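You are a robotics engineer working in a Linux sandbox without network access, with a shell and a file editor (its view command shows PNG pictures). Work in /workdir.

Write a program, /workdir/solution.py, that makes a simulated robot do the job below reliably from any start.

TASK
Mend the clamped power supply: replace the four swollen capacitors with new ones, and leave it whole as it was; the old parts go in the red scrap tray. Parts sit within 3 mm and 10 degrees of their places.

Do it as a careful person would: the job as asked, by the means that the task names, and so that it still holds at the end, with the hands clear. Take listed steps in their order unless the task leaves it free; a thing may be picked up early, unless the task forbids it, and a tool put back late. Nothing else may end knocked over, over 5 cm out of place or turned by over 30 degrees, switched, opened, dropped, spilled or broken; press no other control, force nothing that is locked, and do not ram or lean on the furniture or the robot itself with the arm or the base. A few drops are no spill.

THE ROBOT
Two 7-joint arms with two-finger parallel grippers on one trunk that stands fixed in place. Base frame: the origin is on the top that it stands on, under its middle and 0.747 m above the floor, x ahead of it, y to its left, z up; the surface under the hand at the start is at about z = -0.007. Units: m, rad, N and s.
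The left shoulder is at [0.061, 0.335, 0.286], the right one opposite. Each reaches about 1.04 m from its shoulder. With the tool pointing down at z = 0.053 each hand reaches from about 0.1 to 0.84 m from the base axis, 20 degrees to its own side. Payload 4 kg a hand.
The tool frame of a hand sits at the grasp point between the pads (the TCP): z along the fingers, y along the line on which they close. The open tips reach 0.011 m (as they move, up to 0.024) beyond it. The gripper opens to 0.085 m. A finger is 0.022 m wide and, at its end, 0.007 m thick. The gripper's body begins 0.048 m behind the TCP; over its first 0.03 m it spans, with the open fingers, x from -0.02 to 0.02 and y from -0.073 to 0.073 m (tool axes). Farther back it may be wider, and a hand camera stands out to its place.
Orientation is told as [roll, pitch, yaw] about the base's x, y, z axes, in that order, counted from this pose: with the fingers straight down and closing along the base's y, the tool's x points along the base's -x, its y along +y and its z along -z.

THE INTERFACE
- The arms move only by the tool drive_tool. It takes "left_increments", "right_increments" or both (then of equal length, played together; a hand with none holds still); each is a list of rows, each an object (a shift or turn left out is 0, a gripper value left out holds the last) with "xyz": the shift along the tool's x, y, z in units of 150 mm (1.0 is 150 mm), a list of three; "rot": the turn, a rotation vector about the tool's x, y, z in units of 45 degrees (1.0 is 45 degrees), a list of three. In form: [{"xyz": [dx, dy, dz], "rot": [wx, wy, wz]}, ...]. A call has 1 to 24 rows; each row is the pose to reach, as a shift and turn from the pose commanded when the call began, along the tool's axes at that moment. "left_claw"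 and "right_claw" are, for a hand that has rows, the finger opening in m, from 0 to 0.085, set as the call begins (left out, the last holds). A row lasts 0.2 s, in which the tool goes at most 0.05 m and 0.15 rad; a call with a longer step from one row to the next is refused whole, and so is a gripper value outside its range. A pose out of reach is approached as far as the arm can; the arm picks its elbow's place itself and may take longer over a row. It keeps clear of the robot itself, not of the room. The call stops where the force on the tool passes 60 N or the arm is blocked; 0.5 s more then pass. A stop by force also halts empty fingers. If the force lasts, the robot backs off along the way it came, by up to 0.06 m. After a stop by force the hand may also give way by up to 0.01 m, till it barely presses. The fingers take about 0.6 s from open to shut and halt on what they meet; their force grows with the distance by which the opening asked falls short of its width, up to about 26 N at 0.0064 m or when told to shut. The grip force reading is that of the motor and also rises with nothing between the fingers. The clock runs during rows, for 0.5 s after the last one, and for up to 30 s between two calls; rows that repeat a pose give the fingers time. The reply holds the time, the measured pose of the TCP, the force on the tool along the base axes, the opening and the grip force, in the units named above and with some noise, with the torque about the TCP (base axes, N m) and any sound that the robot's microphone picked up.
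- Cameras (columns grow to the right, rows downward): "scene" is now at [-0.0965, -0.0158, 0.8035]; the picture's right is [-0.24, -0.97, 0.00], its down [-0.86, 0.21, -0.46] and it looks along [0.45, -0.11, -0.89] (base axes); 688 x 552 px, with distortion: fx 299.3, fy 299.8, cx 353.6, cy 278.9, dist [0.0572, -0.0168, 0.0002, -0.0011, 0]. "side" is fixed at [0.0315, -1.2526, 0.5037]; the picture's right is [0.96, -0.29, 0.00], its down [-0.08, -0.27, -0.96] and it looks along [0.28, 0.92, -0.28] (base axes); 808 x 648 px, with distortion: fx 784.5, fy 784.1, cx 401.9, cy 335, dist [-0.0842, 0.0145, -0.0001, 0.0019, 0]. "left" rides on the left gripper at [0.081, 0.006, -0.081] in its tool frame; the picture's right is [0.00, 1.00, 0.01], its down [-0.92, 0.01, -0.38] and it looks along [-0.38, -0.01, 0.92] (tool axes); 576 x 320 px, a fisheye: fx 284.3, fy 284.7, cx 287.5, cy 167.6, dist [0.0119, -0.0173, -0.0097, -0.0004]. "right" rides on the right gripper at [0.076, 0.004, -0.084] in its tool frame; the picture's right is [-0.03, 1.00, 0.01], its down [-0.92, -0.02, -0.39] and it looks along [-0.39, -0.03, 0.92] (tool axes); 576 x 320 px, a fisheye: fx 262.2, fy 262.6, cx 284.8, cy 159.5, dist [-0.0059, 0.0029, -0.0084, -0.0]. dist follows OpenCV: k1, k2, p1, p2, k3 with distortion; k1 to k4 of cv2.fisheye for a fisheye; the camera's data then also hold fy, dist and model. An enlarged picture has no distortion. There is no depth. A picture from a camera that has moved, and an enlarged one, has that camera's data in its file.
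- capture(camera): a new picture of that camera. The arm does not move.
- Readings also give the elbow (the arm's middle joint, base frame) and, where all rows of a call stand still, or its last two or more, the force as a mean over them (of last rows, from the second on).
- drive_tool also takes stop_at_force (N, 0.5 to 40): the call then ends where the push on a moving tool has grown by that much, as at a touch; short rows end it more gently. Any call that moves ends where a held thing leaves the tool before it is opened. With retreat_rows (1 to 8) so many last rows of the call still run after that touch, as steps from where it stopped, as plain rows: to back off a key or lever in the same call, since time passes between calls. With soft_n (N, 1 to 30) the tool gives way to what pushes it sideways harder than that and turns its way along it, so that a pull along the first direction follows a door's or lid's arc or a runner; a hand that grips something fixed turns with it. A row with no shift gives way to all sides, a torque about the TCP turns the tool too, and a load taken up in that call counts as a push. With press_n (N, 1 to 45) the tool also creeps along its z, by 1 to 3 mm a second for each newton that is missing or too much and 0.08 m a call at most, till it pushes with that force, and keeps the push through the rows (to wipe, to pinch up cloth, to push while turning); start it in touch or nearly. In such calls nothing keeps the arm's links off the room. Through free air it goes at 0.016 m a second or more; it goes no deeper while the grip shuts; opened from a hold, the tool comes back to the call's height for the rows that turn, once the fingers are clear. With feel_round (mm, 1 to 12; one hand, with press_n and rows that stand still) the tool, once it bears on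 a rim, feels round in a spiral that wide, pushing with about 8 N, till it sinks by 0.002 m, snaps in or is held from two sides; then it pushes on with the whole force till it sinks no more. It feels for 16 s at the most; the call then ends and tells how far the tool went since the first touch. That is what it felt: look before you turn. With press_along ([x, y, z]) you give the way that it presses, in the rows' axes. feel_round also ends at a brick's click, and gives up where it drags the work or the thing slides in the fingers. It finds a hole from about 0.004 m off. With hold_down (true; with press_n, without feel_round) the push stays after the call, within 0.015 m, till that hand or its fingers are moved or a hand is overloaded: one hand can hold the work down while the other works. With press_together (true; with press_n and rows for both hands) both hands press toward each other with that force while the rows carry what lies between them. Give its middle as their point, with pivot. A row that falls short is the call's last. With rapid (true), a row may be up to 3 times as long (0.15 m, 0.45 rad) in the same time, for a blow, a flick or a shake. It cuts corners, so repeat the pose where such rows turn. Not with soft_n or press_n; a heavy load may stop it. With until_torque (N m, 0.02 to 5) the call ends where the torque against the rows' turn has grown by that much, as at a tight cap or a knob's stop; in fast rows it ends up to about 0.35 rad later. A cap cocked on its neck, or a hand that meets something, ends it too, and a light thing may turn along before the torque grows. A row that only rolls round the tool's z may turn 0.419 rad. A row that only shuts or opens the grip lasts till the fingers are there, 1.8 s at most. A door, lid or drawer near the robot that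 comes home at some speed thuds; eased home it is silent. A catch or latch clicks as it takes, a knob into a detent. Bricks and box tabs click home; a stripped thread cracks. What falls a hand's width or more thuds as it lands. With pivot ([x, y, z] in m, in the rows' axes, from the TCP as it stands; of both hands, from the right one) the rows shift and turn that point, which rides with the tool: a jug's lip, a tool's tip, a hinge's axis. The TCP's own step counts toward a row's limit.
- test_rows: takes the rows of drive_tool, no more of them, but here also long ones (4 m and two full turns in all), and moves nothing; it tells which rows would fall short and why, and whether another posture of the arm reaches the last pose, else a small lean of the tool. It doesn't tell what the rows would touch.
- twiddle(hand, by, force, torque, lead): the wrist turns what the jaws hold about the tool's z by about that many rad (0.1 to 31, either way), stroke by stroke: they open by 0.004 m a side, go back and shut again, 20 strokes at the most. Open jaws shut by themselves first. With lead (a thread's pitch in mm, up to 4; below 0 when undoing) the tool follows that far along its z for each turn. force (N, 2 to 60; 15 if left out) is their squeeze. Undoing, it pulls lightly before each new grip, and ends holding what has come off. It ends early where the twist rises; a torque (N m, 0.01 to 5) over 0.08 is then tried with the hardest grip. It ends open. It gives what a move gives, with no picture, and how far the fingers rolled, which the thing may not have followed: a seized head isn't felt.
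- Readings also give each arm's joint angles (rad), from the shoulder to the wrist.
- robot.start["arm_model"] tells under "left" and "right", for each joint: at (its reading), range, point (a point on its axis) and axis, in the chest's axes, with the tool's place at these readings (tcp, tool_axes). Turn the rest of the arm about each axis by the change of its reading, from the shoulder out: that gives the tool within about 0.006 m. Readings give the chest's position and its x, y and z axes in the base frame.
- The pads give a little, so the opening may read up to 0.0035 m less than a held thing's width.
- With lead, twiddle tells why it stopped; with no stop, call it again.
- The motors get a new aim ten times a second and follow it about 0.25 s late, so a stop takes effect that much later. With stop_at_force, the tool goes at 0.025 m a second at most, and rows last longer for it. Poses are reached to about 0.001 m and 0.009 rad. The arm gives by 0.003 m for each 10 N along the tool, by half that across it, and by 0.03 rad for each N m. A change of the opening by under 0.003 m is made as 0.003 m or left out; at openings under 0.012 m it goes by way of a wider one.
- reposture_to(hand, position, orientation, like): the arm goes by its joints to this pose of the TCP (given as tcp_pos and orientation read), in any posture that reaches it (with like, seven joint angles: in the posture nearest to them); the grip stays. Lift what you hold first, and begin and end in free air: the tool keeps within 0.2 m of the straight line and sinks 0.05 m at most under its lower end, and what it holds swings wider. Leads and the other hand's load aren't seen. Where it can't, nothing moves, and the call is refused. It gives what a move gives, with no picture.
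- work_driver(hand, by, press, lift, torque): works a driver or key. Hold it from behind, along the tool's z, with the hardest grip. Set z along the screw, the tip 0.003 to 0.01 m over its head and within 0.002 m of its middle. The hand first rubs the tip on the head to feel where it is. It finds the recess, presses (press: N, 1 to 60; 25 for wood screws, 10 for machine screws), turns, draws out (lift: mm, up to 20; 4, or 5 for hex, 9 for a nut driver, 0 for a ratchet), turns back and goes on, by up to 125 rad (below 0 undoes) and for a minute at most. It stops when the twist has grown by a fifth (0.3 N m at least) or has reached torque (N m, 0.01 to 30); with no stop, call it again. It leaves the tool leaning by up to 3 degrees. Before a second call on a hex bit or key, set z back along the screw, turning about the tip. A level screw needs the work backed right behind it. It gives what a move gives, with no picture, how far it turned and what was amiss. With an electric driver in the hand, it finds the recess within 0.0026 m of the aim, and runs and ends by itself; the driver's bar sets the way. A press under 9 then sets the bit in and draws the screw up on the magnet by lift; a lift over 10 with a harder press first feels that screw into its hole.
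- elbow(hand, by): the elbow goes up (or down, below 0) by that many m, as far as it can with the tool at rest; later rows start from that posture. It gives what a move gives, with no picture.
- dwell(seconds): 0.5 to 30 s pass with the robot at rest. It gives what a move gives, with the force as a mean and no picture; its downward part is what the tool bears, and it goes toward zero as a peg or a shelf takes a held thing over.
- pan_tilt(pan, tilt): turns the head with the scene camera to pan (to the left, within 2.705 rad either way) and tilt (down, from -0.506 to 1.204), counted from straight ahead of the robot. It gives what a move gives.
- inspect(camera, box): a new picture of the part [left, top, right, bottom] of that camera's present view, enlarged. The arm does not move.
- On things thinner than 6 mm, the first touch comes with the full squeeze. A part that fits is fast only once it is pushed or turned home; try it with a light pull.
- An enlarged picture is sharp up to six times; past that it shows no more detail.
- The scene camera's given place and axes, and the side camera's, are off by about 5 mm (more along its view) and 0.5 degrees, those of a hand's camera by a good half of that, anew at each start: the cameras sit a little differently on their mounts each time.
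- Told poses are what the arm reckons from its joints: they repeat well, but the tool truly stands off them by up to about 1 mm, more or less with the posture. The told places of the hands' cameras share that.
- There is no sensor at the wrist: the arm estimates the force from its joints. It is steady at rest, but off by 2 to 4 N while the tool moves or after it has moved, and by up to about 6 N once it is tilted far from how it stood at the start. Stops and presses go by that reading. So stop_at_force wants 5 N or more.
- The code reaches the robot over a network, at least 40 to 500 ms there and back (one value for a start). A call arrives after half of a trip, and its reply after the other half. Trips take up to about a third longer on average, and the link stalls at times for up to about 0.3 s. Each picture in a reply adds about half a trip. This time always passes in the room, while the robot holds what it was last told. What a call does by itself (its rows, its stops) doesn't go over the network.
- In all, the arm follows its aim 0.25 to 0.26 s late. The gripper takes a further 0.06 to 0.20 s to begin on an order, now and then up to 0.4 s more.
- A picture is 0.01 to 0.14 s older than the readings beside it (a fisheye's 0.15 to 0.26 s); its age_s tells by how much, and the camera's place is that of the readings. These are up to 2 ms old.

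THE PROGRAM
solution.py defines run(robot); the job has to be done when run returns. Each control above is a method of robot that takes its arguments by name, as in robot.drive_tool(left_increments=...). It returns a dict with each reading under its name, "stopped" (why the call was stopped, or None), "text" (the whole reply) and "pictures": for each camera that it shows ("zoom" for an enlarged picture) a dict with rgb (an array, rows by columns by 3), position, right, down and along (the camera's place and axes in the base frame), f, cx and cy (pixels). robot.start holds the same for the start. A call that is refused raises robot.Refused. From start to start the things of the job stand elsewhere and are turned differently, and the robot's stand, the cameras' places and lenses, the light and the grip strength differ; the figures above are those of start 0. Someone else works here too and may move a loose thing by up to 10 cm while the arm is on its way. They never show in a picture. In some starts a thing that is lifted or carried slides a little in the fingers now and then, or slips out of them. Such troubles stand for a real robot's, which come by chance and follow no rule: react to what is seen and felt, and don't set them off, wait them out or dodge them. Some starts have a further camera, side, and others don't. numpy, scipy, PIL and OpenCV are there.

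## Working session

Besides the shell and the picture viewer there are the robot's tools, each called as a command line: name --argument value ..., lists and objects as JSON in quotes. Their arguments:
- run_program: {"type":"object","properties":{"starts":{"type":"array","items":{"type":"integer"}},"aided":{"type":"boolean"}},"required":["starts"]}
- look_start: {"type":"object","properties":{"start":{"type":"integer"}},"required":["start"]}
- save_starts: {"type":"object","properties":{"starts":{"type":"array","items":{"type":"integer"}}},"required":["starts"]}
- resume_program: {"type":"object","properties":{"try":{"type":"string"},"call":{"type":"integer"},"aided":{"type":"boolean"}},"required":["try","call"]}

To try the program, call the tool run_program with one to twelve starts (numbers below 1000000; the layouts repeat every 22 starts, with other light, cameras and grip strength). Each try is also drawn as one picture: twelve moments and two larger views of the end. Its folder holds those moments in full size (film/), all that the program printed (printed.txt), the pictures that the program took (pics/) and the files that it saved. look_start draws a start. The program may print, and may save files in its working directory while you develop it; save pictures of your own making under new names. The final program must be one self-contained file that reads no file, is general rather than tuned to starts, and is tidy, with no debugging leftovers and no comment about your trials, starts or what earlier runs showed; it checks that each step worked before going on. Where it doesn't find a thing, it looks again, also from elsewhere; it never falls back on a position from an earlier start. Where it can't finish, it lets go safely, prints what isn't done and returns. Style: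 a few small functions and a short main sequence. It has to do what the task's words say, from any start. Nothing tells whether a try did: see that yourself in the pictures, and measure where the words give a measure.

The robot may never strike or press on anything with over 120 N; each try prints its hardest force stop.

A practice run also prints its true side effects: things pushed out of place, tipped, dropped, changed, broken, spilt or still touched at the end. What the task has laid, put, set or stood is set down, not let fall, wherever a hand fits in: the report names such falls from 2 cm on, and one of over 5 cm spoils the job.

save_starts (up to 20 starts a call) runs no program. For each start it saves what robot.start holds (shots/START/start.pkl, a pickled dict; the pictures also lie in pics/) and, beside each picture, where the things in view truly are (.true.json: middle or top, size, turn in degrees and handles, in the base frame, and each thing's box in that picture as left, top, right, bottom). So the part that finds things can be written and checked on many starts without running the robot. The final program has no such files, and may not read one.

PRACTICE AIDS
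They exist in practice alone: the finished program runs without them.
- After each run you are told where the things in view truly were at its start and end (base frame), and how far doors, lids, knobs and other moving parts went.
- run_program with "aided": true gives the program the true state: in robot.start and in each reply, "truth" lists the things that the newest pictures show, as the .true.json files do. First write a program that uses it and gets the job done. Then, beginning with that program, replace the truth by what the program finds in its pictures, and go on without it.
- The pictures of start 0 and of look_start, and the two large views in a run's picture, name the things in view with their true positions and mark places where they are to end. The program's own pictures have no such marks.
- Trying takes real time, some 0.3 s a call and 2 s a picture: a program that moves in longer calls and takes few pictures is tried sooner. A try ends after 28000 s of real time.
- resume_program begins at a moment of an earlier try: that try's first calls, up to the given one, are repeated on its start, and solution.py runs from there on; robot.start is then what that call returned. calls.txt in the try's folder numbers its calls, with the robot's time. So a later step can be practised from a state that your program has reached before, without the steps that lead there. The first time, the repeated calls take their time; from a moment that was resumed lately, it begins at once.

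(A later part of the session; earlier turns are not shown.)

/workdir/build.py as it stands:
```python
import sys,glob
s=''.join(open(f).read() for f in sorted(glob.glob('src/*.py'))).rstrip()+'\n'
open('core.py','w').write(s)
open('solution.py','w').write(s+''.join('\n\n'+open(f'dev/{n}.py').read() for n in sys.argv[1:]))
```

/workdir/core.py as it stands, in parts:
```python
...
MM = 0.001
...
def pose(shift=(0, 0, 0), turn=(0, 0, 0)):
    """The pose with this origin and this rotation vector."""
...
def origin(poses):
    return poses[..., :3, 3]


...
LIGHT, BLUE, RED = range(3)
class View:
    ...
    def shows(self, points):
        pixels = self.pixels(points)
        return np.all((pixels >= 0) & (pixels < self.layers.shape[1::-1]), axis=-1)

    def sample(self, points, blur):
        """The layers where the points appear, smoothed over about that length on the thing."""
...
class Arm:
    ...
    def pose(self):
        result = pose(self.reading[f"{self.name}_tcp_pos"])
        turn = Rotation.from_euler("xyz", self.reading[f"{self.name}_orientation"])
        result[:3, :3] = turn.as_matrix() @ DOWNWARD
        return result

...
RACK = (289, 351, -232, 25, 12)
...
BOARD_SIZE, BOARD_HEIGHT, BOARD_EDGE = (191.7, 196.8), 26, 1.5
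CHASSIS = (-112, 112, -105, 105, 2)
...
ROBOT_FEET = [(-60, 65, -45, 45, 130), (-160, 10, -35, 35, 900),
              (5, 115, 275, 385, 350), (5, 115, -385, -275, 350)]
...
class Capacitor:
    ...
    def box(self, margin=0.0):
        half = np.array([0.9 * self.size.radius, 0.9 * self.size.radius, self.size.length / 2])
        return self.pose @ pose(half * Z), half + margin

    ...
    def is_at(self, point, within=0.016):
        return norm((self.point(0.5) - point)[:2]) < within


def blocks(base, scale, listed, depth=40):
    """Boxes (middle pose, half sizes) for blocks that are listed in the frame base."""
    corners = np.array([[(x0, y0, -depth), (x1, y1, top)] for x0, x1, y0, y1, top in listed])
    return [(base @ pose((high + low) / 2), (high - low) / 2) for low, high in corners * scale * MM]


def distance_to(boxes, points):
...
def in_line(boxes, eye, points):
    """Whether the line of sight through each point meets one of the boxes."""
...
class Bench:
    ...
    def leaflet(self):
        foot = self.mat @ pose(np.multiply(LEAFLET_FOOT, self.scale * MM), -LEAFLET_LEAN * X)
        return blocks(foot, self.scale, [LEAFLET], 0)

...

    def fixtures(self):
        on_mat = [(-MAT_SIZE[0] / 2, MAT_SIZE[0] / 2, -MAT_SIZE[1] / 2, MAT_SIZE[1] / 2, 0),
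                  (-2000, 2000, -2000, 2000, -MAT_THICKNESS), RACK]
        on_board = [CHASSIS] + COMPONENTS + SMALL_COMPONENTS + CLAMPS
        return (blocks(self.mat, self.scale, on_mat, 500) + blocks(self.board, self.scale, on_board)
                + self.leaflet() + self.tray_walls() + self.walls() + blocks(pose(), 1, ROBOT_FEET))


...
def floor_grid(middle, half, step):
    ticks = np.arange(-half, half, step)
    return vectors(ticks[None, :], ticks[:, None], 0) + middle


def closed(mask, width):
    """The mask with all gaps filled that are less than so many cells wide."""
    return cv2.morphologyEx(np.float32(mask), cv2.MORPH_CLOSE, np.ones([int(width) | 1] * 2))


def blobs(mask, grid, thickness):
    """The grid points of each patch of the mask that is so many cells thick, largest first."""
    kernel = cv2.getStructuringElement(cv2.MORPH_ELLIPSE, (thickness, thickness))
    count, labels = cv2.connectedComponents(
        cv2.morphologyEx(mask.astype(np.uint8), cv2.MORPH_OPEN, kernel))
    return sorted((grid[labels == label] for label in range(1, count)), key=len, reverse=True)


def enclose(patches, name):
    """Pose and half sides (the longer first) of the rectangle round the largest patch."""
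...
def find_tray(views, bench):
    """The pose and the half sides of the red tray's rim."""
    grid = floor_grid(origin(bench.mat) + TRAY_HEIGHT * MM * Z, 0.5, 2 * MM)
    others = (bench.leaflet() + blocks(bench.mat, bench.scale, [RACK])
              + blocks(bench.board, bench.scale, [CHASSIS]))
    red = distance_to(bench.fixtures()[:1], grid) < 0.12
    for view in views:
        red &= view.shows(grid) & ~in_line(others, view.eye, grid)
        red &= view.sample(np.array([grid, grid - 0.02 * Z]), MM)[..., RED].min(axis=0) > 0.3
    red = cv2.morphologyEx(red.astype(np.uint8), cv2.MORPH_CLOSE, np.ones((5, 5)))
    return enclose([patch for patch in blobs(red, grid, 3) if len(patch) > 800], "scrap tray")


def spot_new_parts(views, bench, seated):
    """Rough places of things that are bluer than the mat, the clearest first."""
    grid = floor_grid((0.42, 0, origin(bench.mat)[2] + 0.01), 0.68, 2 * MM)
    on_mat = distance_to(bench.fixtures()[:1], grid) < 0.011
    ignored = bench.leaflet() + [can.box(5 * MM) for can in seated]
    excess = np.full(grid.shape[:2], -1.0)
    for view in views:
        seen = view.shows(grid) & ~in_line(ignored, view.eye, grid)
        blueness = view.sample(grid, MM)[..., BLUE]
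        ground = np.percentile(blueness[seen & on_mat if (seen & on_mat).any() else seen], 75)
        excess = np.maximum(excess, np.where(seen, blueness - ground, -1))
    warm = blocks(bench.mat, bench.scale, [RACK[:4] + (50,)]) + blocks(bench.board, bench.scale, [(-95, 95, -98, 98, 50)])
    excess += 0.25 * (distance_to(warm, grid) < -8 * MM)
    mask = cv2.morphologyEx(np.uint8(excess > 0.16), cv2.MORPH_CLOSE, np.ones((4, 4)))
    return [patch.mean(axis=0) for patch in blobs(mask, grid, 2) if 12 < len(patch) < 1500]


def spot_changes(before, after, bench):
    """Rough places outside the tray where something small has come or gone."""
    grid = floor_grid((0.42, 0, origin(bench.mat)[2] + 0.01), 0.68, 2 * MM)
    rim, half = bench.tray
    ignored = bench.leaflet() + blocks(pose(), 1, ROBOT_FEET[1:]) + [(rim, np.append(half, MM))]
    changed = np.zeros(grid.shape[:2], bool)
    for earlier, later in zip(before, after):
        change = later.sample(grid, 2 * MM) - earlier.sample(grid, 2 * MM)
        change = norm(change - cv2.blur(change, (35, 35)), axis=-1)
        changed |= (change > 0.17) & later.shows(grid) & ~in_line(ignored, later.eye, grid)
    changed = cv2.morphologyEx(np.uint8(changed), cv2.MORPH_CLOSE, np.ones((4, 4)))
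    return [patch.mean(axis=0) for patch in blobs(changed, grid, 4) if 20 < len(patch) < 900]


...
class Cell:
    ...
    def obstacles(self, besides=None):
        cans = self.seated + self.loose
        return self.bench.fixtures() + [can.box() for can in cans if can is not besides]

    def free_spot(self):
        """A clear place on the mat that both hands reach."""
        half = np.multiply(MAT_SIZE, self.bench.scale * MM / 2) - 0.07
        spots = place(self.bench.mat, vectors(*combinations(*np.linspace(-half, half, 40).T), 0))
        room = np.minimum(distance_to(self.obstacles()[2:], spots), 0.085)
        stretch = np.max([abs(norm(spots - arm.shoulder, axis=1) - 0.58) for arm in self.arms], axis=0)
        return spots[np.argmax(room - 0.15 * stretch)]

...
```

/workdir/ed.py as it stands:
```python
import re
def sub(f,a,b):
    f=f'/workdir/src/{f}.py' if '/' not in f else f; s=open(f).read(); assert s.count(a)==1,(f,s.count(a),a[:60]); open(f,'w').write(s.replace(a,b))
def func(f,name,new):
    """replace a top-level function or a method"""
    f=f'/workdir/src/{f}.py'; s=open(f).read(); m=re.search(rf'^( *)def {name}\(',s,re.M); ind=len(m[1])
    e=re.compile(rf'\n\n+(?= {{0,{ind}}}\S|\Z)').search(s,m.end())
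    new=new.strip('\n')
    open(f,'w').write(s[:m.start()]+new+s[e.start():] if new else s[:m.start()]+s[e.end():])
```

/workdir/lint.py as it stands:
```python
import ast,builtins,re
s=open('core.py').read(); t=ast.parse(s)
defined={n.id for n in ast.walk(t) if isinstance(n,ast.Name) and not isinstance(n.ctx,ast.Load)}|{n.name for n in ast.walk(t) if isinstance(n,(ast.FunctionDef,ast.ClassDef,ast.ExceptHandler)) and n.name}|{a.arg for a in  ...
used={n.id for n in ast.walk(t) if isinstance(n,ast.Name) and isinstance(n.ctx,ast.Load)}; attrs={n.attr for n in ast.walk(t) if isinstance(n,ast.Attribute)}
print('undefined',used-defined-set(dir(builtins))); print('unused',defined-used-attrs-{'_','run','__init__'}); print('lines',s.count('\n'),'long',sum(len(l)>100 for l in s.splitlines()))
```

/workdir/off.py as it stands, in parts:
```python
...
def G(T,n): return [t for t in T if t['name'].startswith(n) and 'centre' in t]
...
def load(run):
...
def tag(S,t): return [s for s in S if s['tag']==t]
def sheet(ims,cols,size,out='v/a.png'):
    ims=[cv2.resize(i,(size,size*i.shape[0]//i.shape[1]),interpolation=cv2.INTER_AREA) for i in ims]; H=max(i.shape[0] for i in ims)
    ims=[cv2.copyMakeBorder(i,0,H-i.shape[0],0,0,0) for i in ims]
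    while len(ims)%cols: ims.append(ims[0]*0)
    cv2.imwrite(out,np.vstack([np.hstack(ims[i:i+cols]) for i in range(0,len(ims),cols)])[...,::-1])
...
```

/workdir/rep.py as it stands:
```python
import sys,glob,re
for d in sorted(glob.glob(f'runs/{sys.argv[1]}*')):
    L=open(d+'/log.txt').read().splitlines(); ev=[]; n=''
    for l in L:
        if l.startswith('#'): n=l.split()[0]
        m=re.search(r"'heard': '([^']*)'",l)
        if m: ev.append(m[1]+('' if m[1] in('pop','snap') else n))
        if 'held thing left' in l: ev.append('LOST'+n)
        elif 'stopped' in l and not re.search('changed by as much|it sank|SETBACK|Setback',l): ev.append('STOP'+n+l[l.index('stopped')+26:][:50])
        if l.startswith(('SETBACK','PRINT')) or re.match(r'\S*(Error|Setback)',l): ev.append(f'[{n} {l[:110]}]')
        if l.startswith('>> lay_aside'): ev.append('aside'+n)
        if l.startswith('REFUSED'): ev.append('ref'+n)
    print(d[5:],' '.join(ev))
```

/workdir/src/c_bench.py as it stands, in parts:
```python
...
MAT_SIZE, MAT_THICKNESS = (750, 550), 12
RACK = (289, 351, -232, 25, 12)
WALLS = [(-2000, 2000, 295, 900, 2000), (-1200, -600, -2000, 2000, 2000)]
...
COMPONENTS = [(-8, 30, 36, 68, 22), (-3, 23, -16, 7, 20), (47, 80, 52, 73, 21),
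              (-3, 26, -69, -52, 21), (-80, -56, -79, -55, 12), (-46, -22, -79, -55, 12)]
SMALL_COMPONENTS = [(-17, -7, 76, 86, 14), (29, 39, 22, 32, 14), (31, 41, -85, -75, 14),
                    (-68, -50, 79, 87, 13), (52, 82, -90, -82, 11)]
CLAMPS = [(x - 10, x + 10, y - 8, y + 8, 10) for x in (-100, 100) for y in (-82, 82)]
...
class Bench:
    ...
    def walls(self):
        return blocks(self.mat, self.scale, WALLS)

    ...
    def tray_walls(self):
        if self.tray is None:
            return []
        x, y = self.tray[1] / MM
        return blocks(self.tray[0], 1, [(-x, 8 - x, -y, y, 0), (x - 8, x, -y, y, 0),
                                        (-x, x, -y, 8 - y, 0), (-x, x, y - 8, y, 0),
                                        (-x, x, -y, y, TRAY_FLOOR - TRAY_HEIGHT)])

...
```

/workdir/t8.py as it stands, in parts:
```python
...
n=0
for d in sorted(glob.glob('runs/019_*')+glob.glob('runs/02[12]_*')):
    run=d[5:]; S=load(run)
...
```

run_program --starts '[44,47,48,51,54,55,58,61]' --aided true

```text
start 44: the program ran to its end; ended at 244 s after 114 calls; force stops 0; side effects: none; picture: runs/023_start44/film.png
truly, at the start (base frame, m): new capacitor middle [0.476, 0.014, 0.015], turned 108.0 degrees; new capacitor middle [0.264, -0.302, 0.015], turned 77.0 degrees; new capacitor middle [0.47, -0.31, 0.001], turned -63.0 degrees; new capacitor middle [0.558, -0.245, 0.012], turned 155.0 degrees; swollen capacitor middle [0.347, -0.043, 0.041], turned -84.0 degrees; swollen capacitor middle [0.4, -0.037, 0.041], turned -84.0 degrees; swollen capacitor middle [0.32, -0.145, 0.039], turned -84.0 degrees; swollen capacitor middle [0.368, -0.14, 0.039], turned -84.0 degrees; red scrap tray top [0.34, 0.264, 0.008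], turned 99.0 degrees; capacitor leaflet middle [0.62, 0.027, 0.127], turned -84.0 degrees; blue job board middle [0.464, 0.058, 0.004], turned -84.0 degrees; clamped power supply middle [0.362, -0.083, 0.026], turned -84.0 degrees; red scrap tray middle [0.34, 0.264, 0.022], turned 99.0 degrees
truly, at the end (base frame, m): new capacitor middle [0.476, 0.015, 0.015], turned 97.0 degrees; new capacitor middle [0.264, -0.301, 0.015], turned 73.0 degrees; new capacitor middle [0.47, -0.31, 0.001], turned -63.0 degrees; new capacitor middle [0.557, -0.244, 0.012], turned 129.0 degrees; swollen capacitor middle [0.32, 0.272, 0.02], turned -132.0 degrees; swollen capacitor middle [0.365, 0.248, 0.02], turned 44.0 degrees; swollen capacitor middle [0.32, -0.145, 0.039], turned -84.0 degrees; swollen capacitor middle [0.399, -0.016, 0.036], turned 12.0 degrees; red scrap tray top [0.34, 0.264, 0.008], turned 99.0 degrees
Not done: scrapping a swollen small capacitor (the old capacitor that got away is not to be found), and all that comes after it.

start 47: the program ran to its end; ended at 148 s after 80 calls; force stops 0; side effects: pb old2 on the floor; picture: runs/023_start47/film.png
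truly, at the start (base frame, m): new capacitor middle [0.327, -0.177, 0.021], turned 101.0 degrees; new capacitor middle [0.158, -0.099, 0.009], turned -169.0 degrees; new capacitor middle [0.389, -0.153, 0.017], turned 129.0 degrees; new capacitor middle [0.178, -0.033, 0.017], turned 93.0 degrees; swollen capacitor middle [0.443, 0.035, 0.047], turned -163.0 degrees; swollen capacitor middle [0.459, -0.018, 0.047], turned -163.0 degrees; swollen capacitor middle [0.334, 0.042, 0.045], turned -163.0 degrees; swollen capacitor middle [0.348, -0.006, 0.045], turned -163.0 degrees; red scrap tray top [0.736, 0.007, 0.012], turned 151.0 degrees; capacitor leaflet middle [0.506, -0.268, 0.134], turned -176.0 degrees; blue job board middle [0.542, -0.109, 0.009], turned -176.0 degrees; clamped power supply middle [0.405, 0.012, 0.031], turned -163.0 degrees
truly, at the end (base frame, m): new capacitor middle [0.327, -0.177, 0.021], turned 101.0 degrees; new capacitor middle [0.158, -0.099, 0.009], turned -169.0 degrees; new capacitor middle [0.389, -0.153, 0.017], turned 129.0 degrees; new capacitor middle [0.178, -0.033, 0.017], turned 93.0 degrees; swollen capacitor middle [0.443, 0.035, 0.047], turned -163.0 degrees; swollen capacitor middle [0.152, 0.581, -0.731], turned 143.0 degrees; swollen capacitor middle [0.334, 0.042, 0.045], turned -163.0 degrees; swollen capacitor middle [0.348, -0.006, 0.045], turned -163.0 degrees; red scrap tray top [0.736, 0.007, 0.012], turned 151.0 degrees
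Not done: scrapping a swollen large capacitor (the old capacitor that got away is not to be found), and all that comes after it.

start 48: the program ran to its end; ended at 268 s after 112 calls; force stops 0; side effects: none; picture: runs/023_start48/film.png
truly, at the start (base frame, m): new capacitor middle [0.431, -0.14, 0.018], turned -22.0 degrees; new capacitor middle [0.152, -0.184, 0.018], turned 175.0 degrees; new capacitor middle [0.353, -0.418, 0.002], turned -104.0 degrees; new capacitor middle [0.253, -0.027, 0.015], turned 43.0 degrees; swollen capacitor middle [0.28, -0.118, 0.046], turned -94.0 degrees; swollen capacitor middle [0.337, -0.122, 0.046], turned -94.0 degrees; swollen capacitor middle [0.232, -0.221, 0.043], turned -94.0 degrees; swollen capacitor middle [0.284, -0.224, 0.043], turned -94.0 degrees; red scrap tray top [0.341, 0.174, 0.01], turned 95.0 degrees; capacitor leaflet middle [0.58, -0.096, 0.133], turned -94.0 degrees; blue job board middle [0.422, -0.034, 0.006], turned -94.0 degrees; red scrap tray middle [0.341, 0.174, 0.024], turned 95.0 degrees; clamped power supply middle [0.288, -0.163, 0.029], turned -94.0 degrees
truly, at the end (base frame, m): new capacitor middle [0.432, -0.14, 0.018], turned -16.0 degrees; new capacitor middle [0.152, -0.183, 0.018], turned 99.0 degrees; new capacitor middle [0.353, -0.418, 0.002], turned -104.0 degrees; new capacitor middle [0.254, -0.026, 0.015], turned 44.0 degrees; swollen capacitor middle [0.319, 0.194, 0.022], turned -32.0 degrees; swollen capacitor middle [0.363, 0.186, 0.022], turned -36.0 degrees; swollen capacitor middle [0.232, -0.221, 0.043], turned -94.0 degrees; swollen capacitor middle [0.301, -0.194, 0.04], turned -31.0 degrees; red scrap tray top [0.341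, 0.174, 0.01], turned 95.0 degrees
Not done: scrapping a swollen small capacitor (the old capacitor that got away is not to be found), and all that comes after it.

start 51: the program ran to its end; ended at 219 s after 112 calls; force stops 0; side effects: none; picture: runs/023_start51/film.png
truly, at the start (base frame, m): new capacitor middle [0.405, -0.155, 0.015], turned 10.0 degrees; new capacitor middle [0.364, 0.144, 0.015], turned -86.0 degrees; new capacitor middle [0.365, -0.154, 0.011], turned -62.0 degrees; new capacitor middle [0.289, 0.209, -0.001], turned 94.0 degrees; swollen capacitor middle [0.432, 0.014, 0.042], turned -169.0 degrees; swollen capacitor middle [0.443, -0.042, 0.042], turned -169.0 degrees; swollen capacitor middle [0.321, 0.032, 0.04], turned -169.0 degrees; swollen capacitor middle [0.331, -0.018, 0.04], turned -169.0 degrees; red scrap tray top [0.75, 0.017, 0.006], turned -5.0 degrees; capacitor leaflet middle [0.521, -0.274, 0.133], turned -175.0 degrees; clamped power supply middle [0.391, -0.006, 0.026], turned -169.0 degrees; blue job board middle [0.556, -0.109, 0.002], turned -175.0 degrees
truly, at the end (base frame, m): new capacitor middle [0.407, -0.155, 0.015], turned 7.0 degrees; new capacitor middle [0.364, 0.143, 0.015], turned -84.0 degrees; new capacitor middle [0.366, -0.155, 0.011], turned -62.0 degrees; new capacitor middle [0.289, 0.209, -0.001], turned 94.0 degrees; swollen capacitor middle [0.739, -0.004, 0.018], turned 6.0 degrees; swollen capacitor middle [0.756, 0.046, 0.018], turned 174.0 degrees; swollen capacitor middle [0.321, 0.032, 0.04], turned -169.0 degrees; swollen capacitor middle [0.615, 0.099, 0.011], turned 15.0 degrees; red scrap tray top [0.75, 0.017, 0.006], turned -5.0 degrees
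Not done: scrapping a swollen small capacitor (the old capacitor that got away is not to be found), and all that comes after it.

start 54: the program ran to its end; ended at 187 s after 78 calls; force stops 0; side effects: none; picture: runs/023_start54/film.png
truly, at the start (base frame, m): new capacitor middle [0.237, -0.313, 0.022], turned 167.0 degrees; new capacitor middle [0.511, -0.158, 0.022], turned 109.0 degrees; new capacitor middle [0.222, -0.205, 0.019], turned 171.0 degrees; new capacitor middle [0.256, -0.271, 0.019], turned -17.0 degrees; swollen capacitor middle [0.343, -0.063, 0.049], turned -86.0 degrees; swollen capacitor middle [0.399, -0.06, 0.049], turned -86.0 degrees; swollen capacitor middle [0.312, -0.169, 0.047], turned -86.0 degrees; swollen capacitor middle [0.361, -0.165, 0.047], turned -86.0 degrees; red scrap tray top [0.334, 0.237, 0.014], turned -84.0 degrees; capacitor leaflet middle [0.628, -0.001, 0.136], turned -86.0 degrees; blue job board middle [0.468, 0.037, 0.01], turned -86.0 degrees; clamped power supply middle [0.357, -0.106, 0.033], turned -86.0 degrees; red scrap tray middle [0.334, 0.237, 0.028], turned -84.0 degrees
truly, at the end (base frame, m): new capacitor middle [0.237, -0.313, 0.022], turned 167.0 degrees; new capacitor middle [0.511, -0.158, 0.022], turned 109.0 degrees; new capacitor middle [0.222, -0.205, 0.019], turned 171.0 degrees; new capacitor middle [0.256, -0.271, 0.019], turned -17.0 degrees; swollen capacitor middle [0.343, -0.063, 0.049], turned -86.0 degrees; swollen capacitor middle [0.352, 0.028, 0.022], turned -10.0 degrees; swollen capacitor middle [0.312, -0.169, 0.047], turned -86.0 degrees; swollen capacitor middle [0.361, -0.165, 0.047], turned -86.0 degrees; red scrap tray top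 [0.334, 0.237, 0.014], turned -84.0 degrees
Not done: scrapping a swollen large capacitor (the old capacitor that got away is not to be found), and all that comes after it.

start 55: the program ran to its end; ended at 216 s after 120 calls; force stops 0; side effects: none; picture: runs/023_start55/film.png
truly, at the start (base frame, m): new capacitor middle [0.502, -0.068, 0.019], turned -149.0 degrees; new capacitor middle [0.505, -0.153, 0.019], turned 83.0 degrees; new capacitor middle [0.478, -0.011, 0.016], turned 81.0 degrees; new capacitor middle [0.544, -0.321, 0.004], turned -168.0 degrees; swollen capacitor middle [0.341, -0.043, 0.045], turned -86.0 degrees; swollen capacitor middle [0.395, -0.038, 0.045], turned -86.0 degrees; swollen capacitor middle [0.312, -0.144, 0.042], turned -86.0 degrees; swollen capacitor middle [0.36, -0.14, 0.042], turned -86.0 degrees; red scrap tray top [0.332, 0.248, 0.011], turned 95.0 degrees; capacitor leaflet middle [0.615, 0.021, 0.133], turned -86.0 degrees; blue job board middle [0.461, 0.055, 0.007], turned -86.0 degrees; clamped power supply middle [0.356, -0.083, 0.029], turned -86.0 degrees; red scrap tray middle [0.332, 0.248, 0.025], turned 95.0 degrees
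truly, at the end (base frame, m): new capacitor middle [0.501, -0.068, 0.019], turned 174.0 degrees; new capacitor middle [0.506, -0.152, 0.019], turned 74.0 degrees; new capacitor middle [0.478, -0.01, 0.016], turned 70.0 degrees; new capacitor middle [0.544, -0.321, 0.004], turned -168.0 degrees; swollen capacitor middle [0.349, 0.253, 0.023], turned -69.0 degrees; swollen capacitor middle [0.3, 0.24, 0.023], turned -69.0 degrees; swollen capacitor middle [0.312, -0.144, 0.042], turned -86.0 degrees; swollen capacitor middle [0.331, -0.104, 0.047], turned -133.0 degrees; red scrap tray top [0.332, 0.248, 0.011], turned 95.0 degrees
Not done: scrapping a swollen small capacitor (the old capacitor that got away is not to be found), and all that comes after it.

start 58: the program ran to its end; ended at 177 s after 96 calls; force stops 0; side effects: none; picture: runs/023_start58/film.png
truly, at the start (base frame, m): new capacitor middle [0.477, -0.286, 0.015], turned 96.0 degrees; new capacitor middle [0.501, -0.16, 0.015], turned 136.0 degrees; new capacitor middle [0.518, -0.107, 0.011], turned 38.0 degrees; new capacitor middle [0.56, -0.261, 0.011], turned 51.0 degrees; swollen capacitor middle [0.334, -0.038, 0.043], turned -85.0 degrees; swollen capacitor middle [0.391, -0.033, 0.043], turned -85.0 degrees; swollen capacitor middle [0.304, -0.148, 0.04], turned -85.0 degrees; swollen capacitor middle [0.356, -0.143, 0.04], turned -85.0 degrees; red scrap tray top [0.34, 0.292, 0.006], turned 110.0 degrees; capacitor leaflet middle [0.631, 0.046, 0.134], turned -85.0 degrees; blue job board middle [0.464, 0.08, 0.002], turned -85.0 degrees; clamped power supply middle [0.35, -0.082, 0.026], turned -85.0 degrees; red scrap tray middle [0.34, 0.292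, 0.019], turned 110.0 degrees
truly, at the end (base frame, m): new capacitor middle [0.477, -0.285, 0.015], turned 89.0 degrees; new capacitor middle [0.501, -0.159, 0.015], turned 123.0 degrees; new capacitor middle [0.519, -0.106, 0.011], turned 36.0 degrees; new capacitor middle [0.56, -0.26, 0.011], turned 47.0 degrees; swollen capacitor middle [0.37, 0.058, 0.015], turned 8.0 degrees; swollen capacitor middle [0.355, 0.296, 0.019], turned 40.0 degrees; swollen capacitor middle [0.304, -0.148, 0.04], turned -85.0 degrees; swollen capacitor middle [0.356, -0.143, 0.04], turned -85.0 degrees; red scrap tray top [0.34, 0.292, 0.006], turned 110.0 degrees
Not done: scrapping a swollen large capacitor (the old capacitor that got away is not to be found), and all that comes after it.

start 61: the program ran to its end; ended at 270 s after 142 calls; force stops 0; side effects: none; picture: runs/023_start61/film.png
truly, at the start (base frame, m): new capacitor middle [0.464, -0.211, 0.014], turned 151.0 degrees; new capacitor middle [0.432, -0.395, 0.002], turned -93.0 degrees; new capacitor middle [0.509, -0.411, -0.001], turned -146.0 degrees; new capacitor middle [0.34, -0.396, -0.001], turned 179.0 degrees; swollen capacitor middle [0.32, -0.105, 0.041], turned -93.0 degrees; swollen capacitor middle [0.376, -0.108, 0.041], turned -93.0 degrees; swollen capacitor middle [0.276, -0.207, 0.039], turned -93.0 degrees; swollen capacitor middle [0.326, -0.209, 0.039], turned -93.0 degrees; red scrap tray top [0.368, 0.184, 0.005], turned 80.0 degrees; clamped power supply middle [0.329, -0.149, 0.025], turned -93.0 degrees; blue job board middle [0.457, -0.02, 0.002], turned -93.0 degrees; capacitor leaflet middle [0.613, -0.076, 0.127], turned -93.0 degrees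; red scrap tray middle [0.368, 0.184, 0.018], turned 80.0 degrees
truly, at the end (base frame, m): new capacitor middle [0.463, -0.21, 0.014], turned 147.0 degrees; new capacitor middle [0.432, -0.395, 0.002], turned -93.0 degrees; new capacitor middle [0.509, -0.411, -0.001], turned -146.0 degrees; new capacitor middle [0.34, -0.396, -0.001], turned 179.0 degrees; swollen capacitor middle [0.343, 0.149, 0.018], turned -28.0 degrees; swollen capacitor middle [0.385, 0.146, 0.017], turned 147.0 degrees; swollen capacitor middle [0.295, -0.024, 0.019], turned 106.0 degrees; swollen capacitor middle [0.389, 0.196, 0.014], turned -33.0 degrees; red scrap tray top [0.368, 0.184, 0.005], turned 80.0 degrees
Not done: scrapping a swollen small capacitor (the old capacitor that got away is not to be found), and all that comes after it.
```

```bash
cd /workdir && python rep.py 023 | cut -c1-330; grep -h "<< spot_changes\|<< find_cap" runs/023_start5[148]/log.txt | cut -c1-200; cat dev/mech.py; cat > tt.py <<'E'
from off import *; import core
from core import *
ims=[]
for d in sorted(glob.glob('runs/023_*')):
    S=load(d[5:]); s=tag(S,'spot_changes')[0]; before,after,b=s['args']
    T=G(s['now'],'swollen'); print(d,len(s['out']),[t['centre'] for t in T])
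    if d[-2:] in('54',): ims+=[v.rgb for v in before+after]
sheet(ims,4,400)
E
python tt.py
```

```text
023_start44 pop pop pop [#83 PRINT DROP [416.9   9.1 110.6]] [#85 SETBACK test drop] [#96 SETBACK the old capacitor that got away is not to be found] [#105 SETBACK the old capacitor that got away is not to be found] [#114 SETBACK the old capacitor that got away is not to be found]
023_start47 pop [#49 PRINT DROP [685.5  88.4 117.1]] [#51 SETBACK test drop] thud, thud, thud, thud#52 [#62 SETBACK the old capacitor that got away is not to be found] [#71 SETBACK the old capacitor that got away is not to be found] [#80 SETBACK the old capacitor that got away is not to be found]
023_start48 pop pop pop [#81 PRINT DROP [ 323.8 -185.2  119.5]] [#83 SETBACK test drop] [#94 SETBACK the old capacitor that got away is not to be found] [#103 SETBACK the old capacitor that got away is not to be found] [#112 SETBACK the old capacitor that got away is not to be found]
023_start51 pop pop pop [#81 PRINT DROP [621.8  33.8 110.1]] [#83 SETBACK test drop] [#94 SETBACK the old capacitor that got away is not to be found] [#103 SETBACK the old capacitor that got away is not to be found] [#112 SETBACK the old capacitor that got away is not to be found]
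023_start54 pop [#47 PRINT DROP [355.2 -16.  127.3]] [#49 SETBACK test drop] [#60 SETBACK the old capacitor that got away is not to be found] [#69 SETBACK the old capacitor that got away is not to be found] [#78 SETBACK the old capacitor that got away is not to be found]
023_start55 pop pop pop [#89 PRINT DROP [355.1 -94.3 116.4]] [#91 SETBACK test drop] [#102 SETBACK the old capacitor that got away is not to be found] [#111 SETBACK the old capacitor that got away is not to be found] [#120 SETBACK the old capacitor that got away is not to be found]
023_start58 pop pop [#65 PRINT DROP [384.8  85.3 111. ]] [#67 SETBACK test drop] [#78 SETBACK the old capacitor that got away is not to be found] [#87 SETBACK the old capacitor that got away is not to be found] [#96 SETBACK the old capacitor that got away is not to be found]
023_start61 pop pop pop pop [#111 PRINT DROP [288.6  -3.6 103.8]] [#113 SETBACK test drop] [#124 SETBACK the old capacitor that got away is not to be found] [#133 SETBACK the old capacitor that got away is not to be found] [#142 SETBACK the old capacitor that got away is not to be found]
<< spot_changes ()
<< spot_changes ()
<< spot_changes ()
<< spot_changes ()
<< spot_changes ()
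<< spot_changes ()
<< spot_changes ()
<< spot_changes ()
<< spot_changes ()
_run=run
_si=Setback.__init__
Setback.__init__=lambda s,*a:(_si(s,*a),log('SETBACK',*a))[0]
_survey=survey
def survey(c):
    _survey(c); keep('bench',bench=c.bench,head=c.head_error); log('BENCH',brief(list(vars(c.bench).values())))
def run(robot):
    robot=Spy(robot); SPY.append(robot); keep('truth',truth=robot.start.get('truth'))
    try: _run(robot); log('END')
    except Exception: log(traceback.format_exc())
runs/023_start44 0 [[0.32, 0.272, 0.02], [0.365, 0.248, 0.02], [0.32, -0.145, 0.039], [0.399, -0.016, 0.036]]
runs/023_start47 0 [[0.443, 0.035, 0.047], [0.152, 0.581, -0.731], [0.334, 0.042, 0.045], [0.348, -0.006, 0.045]]
runs/023_start48 0 [[0.319, 0.194, 0.022], [0.363, 0.186, 0.022], [0.232, -0.221, 0.043], [0.301, -0.194, 0.04]]
runs/023_start51 0 [[0.739, -0.004, 0.018], [0.756, 0.046, 0.018], [0.321, 0.032, 0.04], [0.615, 0.099, 0.011]]
runs/023_start54 0 [[0.343, -0.063, 0.049], [0.352, 0.028, 0.022], [0.312, -0.169, 0.047], [0.361, -0.165, 0.047]]
runs/023_start55 0 [[0.349, 0.253, 0.023], [0.3, 0.24, 0.023], [0.312, -0.144, 0.042], [0.331, -0.104, 0.047]]
runs/023_start58 0 [[0.37, 0.058, 0.015], [0.355, 0.296, 0.019], [0.304, -0.148, 0.04], [0.356, -0.143, 0.04]]
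runs/023_start61 0 [[0.343, 0.149, 0.018], [0.385, 0.146, 0.017], [0.295, -0.024, 0.019], [0.389, 0.196, 0.014]]
```

View /workdir/v/a.png

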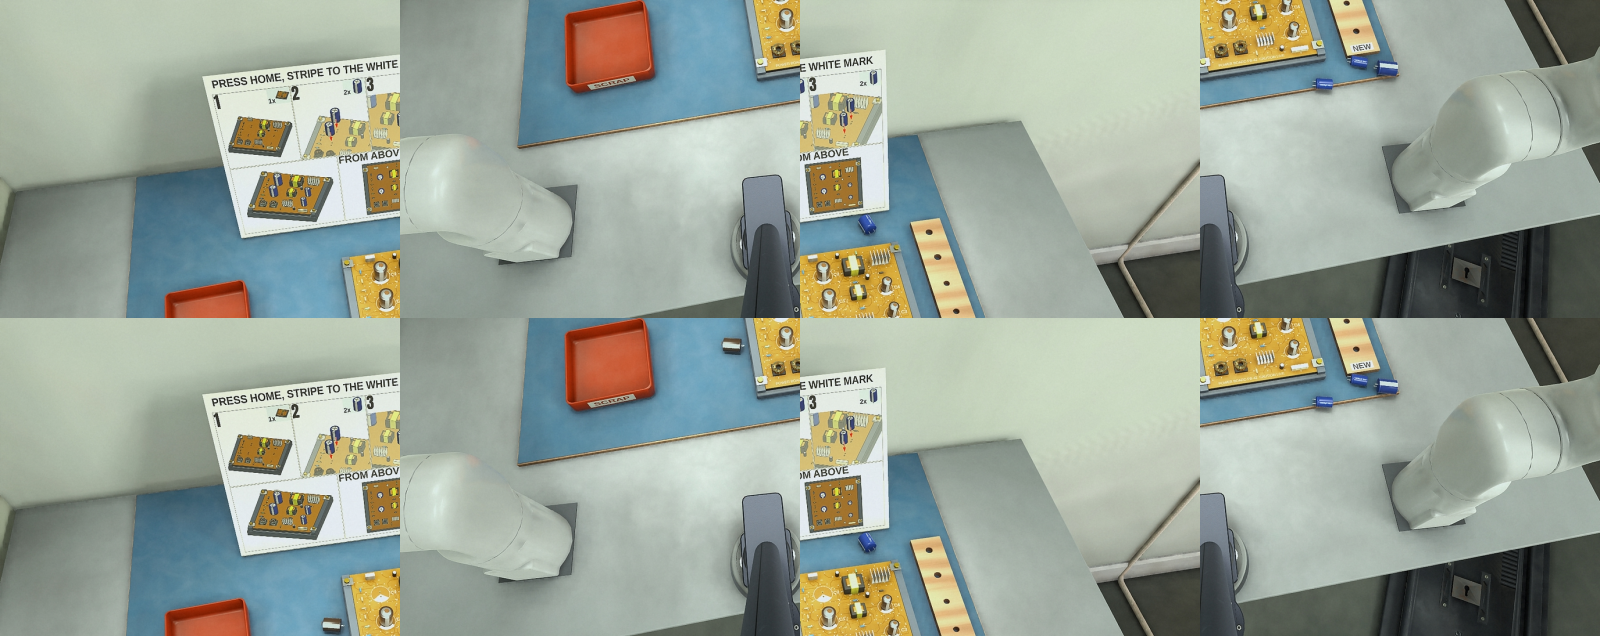

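```bash
cd /workdir && python - <<'E'
from ed import *
sub('c_bench','bench.leaflet() + blocks(pose(), 1, ROBOT_FEET[1:]) + [','bench.leaflet() + [')
E
python build.py log mech; cat > tt.py <<'E'
from off import *; import core
from core import *
ims=[]
for d in sorted(glob.glob('runs/023_*')):
    S=load(d[5:]); s=tag(S,'spot_changes')[0]; before,after,b=s['args']
    T=np.array([t['centre'] for t in G(s['now'],'swollen')]); P=spot_changes(before,after,b)
    print(d,[((p[:2]*1e3).round().tolist(),int(norm((T-p)[:,:2],axis=1).min()*1e3)) for p in P])
    grid = floor_grid((0.42, 0, origin(b.mat)[2] + 0.01), 0.45, 2 * MM); M=0; I=np.zeros(grid.shape)
    for e,l in zip(before,after):
        change = l.sample(grid, 2 * MM) - e.sample(grid, 2 * MM)
        M=np.maximum(M,norm(change - cv2.blur(change, (35, 35)), axis=-1)*l.shows(grid)); I[l.shows(grid)]=l.sample(grid,MM)[l.shows(grid)]
    im=np.dstack([np.clip(M*600,0,255),np.clip(M*600,0,255)*(M>.17),np.exp(I[...,0])*.6]).astype(np.uint8); ims.append(im[::-1,::-1].copy())
sheet(ims,4,380)
E
python tt.py
```

```text
runs/023_start44 [([400.0, -32.0], 15), ([389.0, -140.0], 69)]
runs/023_start47 [([482.0, -19.0], 66)]
runs/023_start48 [([330.0, -121.0], 78), ([311.0, -212.0], 20), ([165.0, -175.0], 81), ([437.0, -142.0], 145), ([255.0, -24.0], 176)]
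runs/023_start51 [([465.0, -41.0], 161), ([455.0, 17.0], 134), ([615.0, 98.0], 1), ([346.0, -16.0], 54), ([376.0, 150.0], 130), ([364.0, -151.0], 187)]
runs/023_start54 [([416.0, -57.0], 73), ([354.0, 30.0], 3)]
runs/023_start55 [([393.0, -37.0], 90), ([351.0, -103.0], 20), ([382.0, -141.0], 63)]
runs/023_start58 [([389.0, -31.0], 91), ([375.0, 60.0], 5), ([512.0, -155.0], 156), ([489.0, -282.0], 192)]
runs/023_start61 [([396.0, -110.0], 132), ([342.0, -108.0], 95), ([301.0, -24.0], 6), ([347.0, -215.0], 197), ([295.0, -212.0], 188), ([361.0, 114.0], 39)]
```

View /workdir/v/a.png

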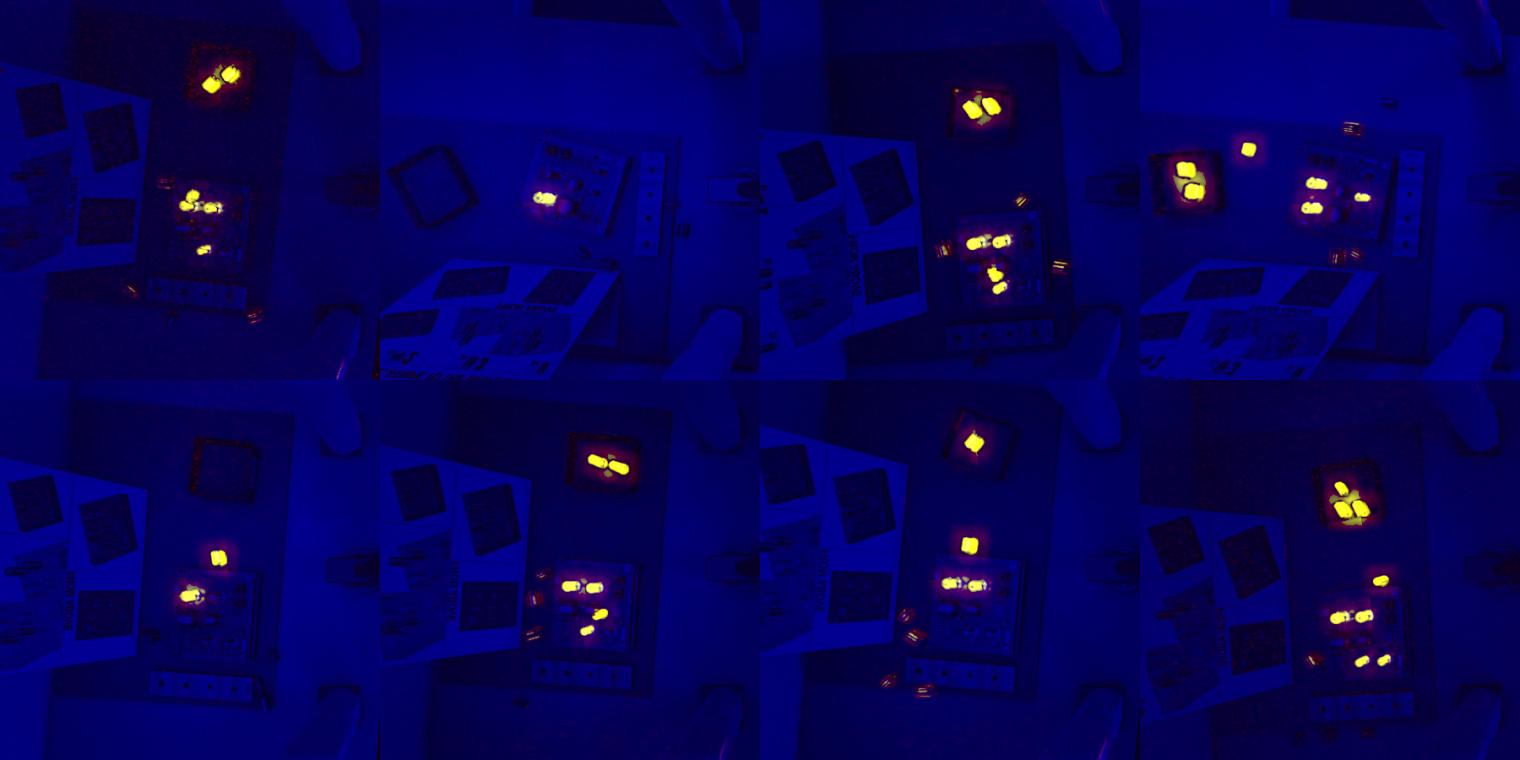

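```bash
cd /workdir && python - <<'E'
from ed import *
sub('c_bench','    def fixtures(self):','''    def supply(self):
        return blocks(self.board, self.scale, [CHASSIS])

    def rack(self):
        return blocks(self.mat, self.scale, [RACK])

    def resting_places(self):
        """A grid of the places where the middle of a loose capacitor may be."""
        grid = floor_grid((0.42, 0, origin(self.mat)[2] + 0.01), 0.68, 2 * MM)
        grid[distance_to(self.supply(), grid) < 0] += BOARD_HEIGHT * MM * Z
        return grid

    def fixtures(self):''')
sub('c_bench','''    others = (bench.leaflet() + blocks(bench.mat, bench.scale, [RACK])
              + blocks(bench.board, bench.scale, [CHASSIS]))
''','''    others = bench.leaflet() + bench.rack() + bench.supply()
''')
sub('c_bench','''    red = cv2.morphologyEx(red.astype(np.uint8), cv2.MORPH_CLOSE, np.ones((5, 5)))
    return enclose([patch for patch in blobs(red, grid, 3) if len(patch) > 800], "scrap tray")''','''    patches = blobs(closed(red, 5), grid, 3)
    return enclose([patch for patch in patches if len(patch) > 800], "scrap tray")''')
func('c_bench','spot_new_parts','''
def spot_new_parts(views, bench, seated):
    """Rough places of things that are bluer than the mat, the largest first."""
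    grid = bench.resting_places()
    on_mat = distance_to(bench.fixtures()[:1], grid) < 0.011
    ignored = bench.leaflet() + [can.box(5 * MM) for can in seated]
    excess = np.full(grid.shape[:2], -1.0)
    for view in views:
        seen = view.shows(grid) & ~in_line(ignored, view.eye, grid)
        blueness = view.sample(grid, MM)[..., BLUE]
        ground = np.percentile(blueness[seen & on_mat if (seen & on_mat).any() else on_mat], 75)
        excess = np.maximum(excess, np.where(seen, blueness - ground, -1))
    warm = [(middle, half - (0.012, 0.012, -1)) for middle, half in bench.rack() + bench.supply()]
    excess += 0.25 * (distance_to(warm, grid) < 0)
    patches = blobs(closed(excess > 0.16, 5), grid, 2)
    return [patch.mean(axis=0) for patch in patches if 12 < len(patch) < 1500]
''')
func('c_bench','spot_changes','''
def spot_old_parts(before, after, bench):
    """Rough places outside the tray where something small and dark has come to lie."""
    grid, (rim, half) = bench.resting_places(), bench.tray
    ignored = bench.leaflet() + [(rim, np.append(half, MM))]
    darkened = np.zeros(grid.shape[:2], bool)
    for earlier, later in zip(before, after):
        then, now = (view.sample(grid, 1.5 * MM)[..., LIGHT] for view in (earlier, later))
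        darker = np.minimum(*(cv2.blur(layer, (35, 35)) - layer for layer in (now, now - then)))
        darkened |= (darker > 0.15) & later.shows(grid) & ~in_line(ignored, later.eye, grid)
    return [patch.mean(axis=0) for patch in blobs(closed(darkened, 5), grid, 3) if len(patch) > 15]
''')
sub('f_work','spot_changes','spot_old_parts')
E
sed -i 's/spot_changes/spot_old_parts/' dev/log.py
python build.py log mech; cat > tt.py <<'E'
from off import *; import core
from core import *
for d in sorted(glob.glob('runs/023_*')):
    S=load(d[5:]); s=tag(S,'spot_changes')[0]; before,after,b=s['args']
    T=np.array([t['centre'] for t in G(s['now'],'swollen')]); P=spot_old_parts(before,after,b)
    print(d,[int(norm((T-p),axis=1).min()*1e3) for p in P])
for d in sorted(glob.glob('runs/02[12]_*')):
    S=load(d[5:]); r=[]
    for s in tag(S,'spot_new_parts'):
        if len(s['args'][0])!=4: continue
        T=np.array([t['centre'] for t in G(s['now'],'new cap')]); P=spot_new_parts(*s['args'])
        r.append(f"{sum(not any(c.is_at(t) for c in s['args'][2]) for t in T)}:{[int(norm((T-p),axis=1).min()*1e3) for p in P]}".replace(' ',''))
    print(d[5:],*r[:6])
E
python tt.py
```

```text
runs/023_start44 [6]
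runs/023_start47 []
runs/023_start48 [3]
runs/023_start51 [6, 125, 109]
runs/023_start54 [4]
runs/023_start55 [4]
runs/023_start58 [8]
runs/023_start61 [7]
021_start22 4:[6,7,9,14,32] 3:[7,9,14] 2:[9,14] 1:[14]
021_start25 4:[7,9,4,5] 3:[7,4,5] 2:[4,5] 1:[4]
021_start27
021_start28 4:[10,9,13,15] 4:[10,5,13,15] 4:[10,13,15] 3:[13,15] 3:[13,15] 3:[13,15]
021_start29 4:[5,11,2,14] 3:[5,2,14] 2:[2,14] 1:[2]
021_start30 4:[2,11,5,10] 3:[2,5,10] 2:[2,5] 1:[5]
021_start32 4:[7,1,1,3] 3:[1,1,3] 2:[1,1] 1:[1]
021_start33 4:[5,7,7,14] 3:[6,7,14] 2:[7,14] 1:[8] 1:[8]
021_start36 4:[3,6,2,2] 3:[6,2,2] 2:[2,2] 1:[2]
021_start37 4:[8,9,4,9] 3:[8,4,9] 2:[4,10] 1:[10]
021_start38 4:[11,5,4,5] 3:[5,4,5] 3:[8,4,5] 2:[4,5] 1:[5] 1:[11]
021_start39 4:[6,9,13,14] 3:[9,13,14] 2:[13,14] 1:[13]
022_start23 4:[4,12,10,11] 3:[4,10,11] 2:[10,11] 1:[11]
022_start24 4:[3,7,5,8] 3:[7,4,8] 2:[4,8] 1:[8]
022_start27 4:[5,5,3,4] 3:[5,3,4] 2:[3,5] 1:[5]
022_start28 4:[10,9,13,15] 3:[10,13,15] 2:[13,15] 1:[13]
022_start34 4:[8,3,4,13] 3:[3,4,13] 2:[4,13] 1:[13]
022_start35 4:[9,9,5,20] 3:[9,5,19] 2:[5,19] 1:[18]
022_start37 4:[7,8,3,9] 3:[7,3,9] 2:[3,9] 1:[9]
022_start38 4:[11,5,3,4] 3:[7,3,4] 2:[3,5] 1:[5]
022_start40 4:[7,9,4,13] 3:[7,4,13] 2:[4,13] 1:[4] 1:[4] 1:[3]
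022_start41 4:[9,5,8,14] 3:[5,8,14] 3:[6,8,14] 2:[8,14] 1:[8] 1:[5]
022_start42 4:[7,9,4,3] 4:[9,8,4,3] 3:[9,3,3] 3:[9,3,3] 3:[9,4,3] 3:[9,3,3]
022_start43 4:[6,5,14,14] 3:[5,14,14] 2:[14,14] 1:[14]
```

```bash
cd /workdir && python - <<'E'
from ed import *
sub('c_bench','''        grid[distance_to(self.supply(), grid) < 0] +=''','''        grid[distance_to(self.slab(), grid) > 0.011] -= MAT_THICKNESS * MM * Z
        grid[distance_to(self.supply(), grid) < 0] +=''')
sub('c_bench','''    def rack(self):''','''    def slab(self):
        x, y = np.divide(MAT_SIZE, 2)
        return blocks(self.mat, self.scale, [(-x, x, -y, y, 0)], 500)

    def rack(self):''')
func('c_bench','fixtures','''
    def ground(self):
        return self.slab() + blocks(self.mat, self.scale, [TABLE], 500)

    def fixtures(self):
        return (blocks(self.board, self.scale, [CHASSIS] + COMPONENTS + SMALL_COMPONENTS + CLAMPS)
                + self.rack() + self.leaflet() + self.tray_walls() + self.walls()
                + blocks(pose(), 1, ROBOT_FEET))
''')
s=open('src/c_bench.py').read().replace('bench.fixtures()[:1]','bench.slab()').replace('RACK = (289','TABLE = (-2000, 2000, -2000, 2000, -MAT_THICKNESS)\nRACK = (289'); open('src/c_bench.py','w').write(s)
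sub('e_cell','''        cans = self.seated + self.loose
        return self.bench.fixtures() + [can.box() for can in cans if can is not besides]
''','''        cans = [can.box() for can in self.seated + self.loose if can is not besides]
        return self.bench.ground() + self.bench.fixtures() + cans
''')
sub('e_cell','''        room = np.minimum(distance_to(self.obstacles()[2:], spots), 0.085)
''','''        things = self.bench.fixtures() + [can.box() for can in self.loose]
        room = np.minimum(distance_to(things, spots), 0.085)
''')
E
grep -n "fixtures()\[\|obstacles()\[" src/*.py; python build.py log mech drop; python lint.py | tail -3
```

```text
undefined set()
unused set()
lines 1415 long 45
```

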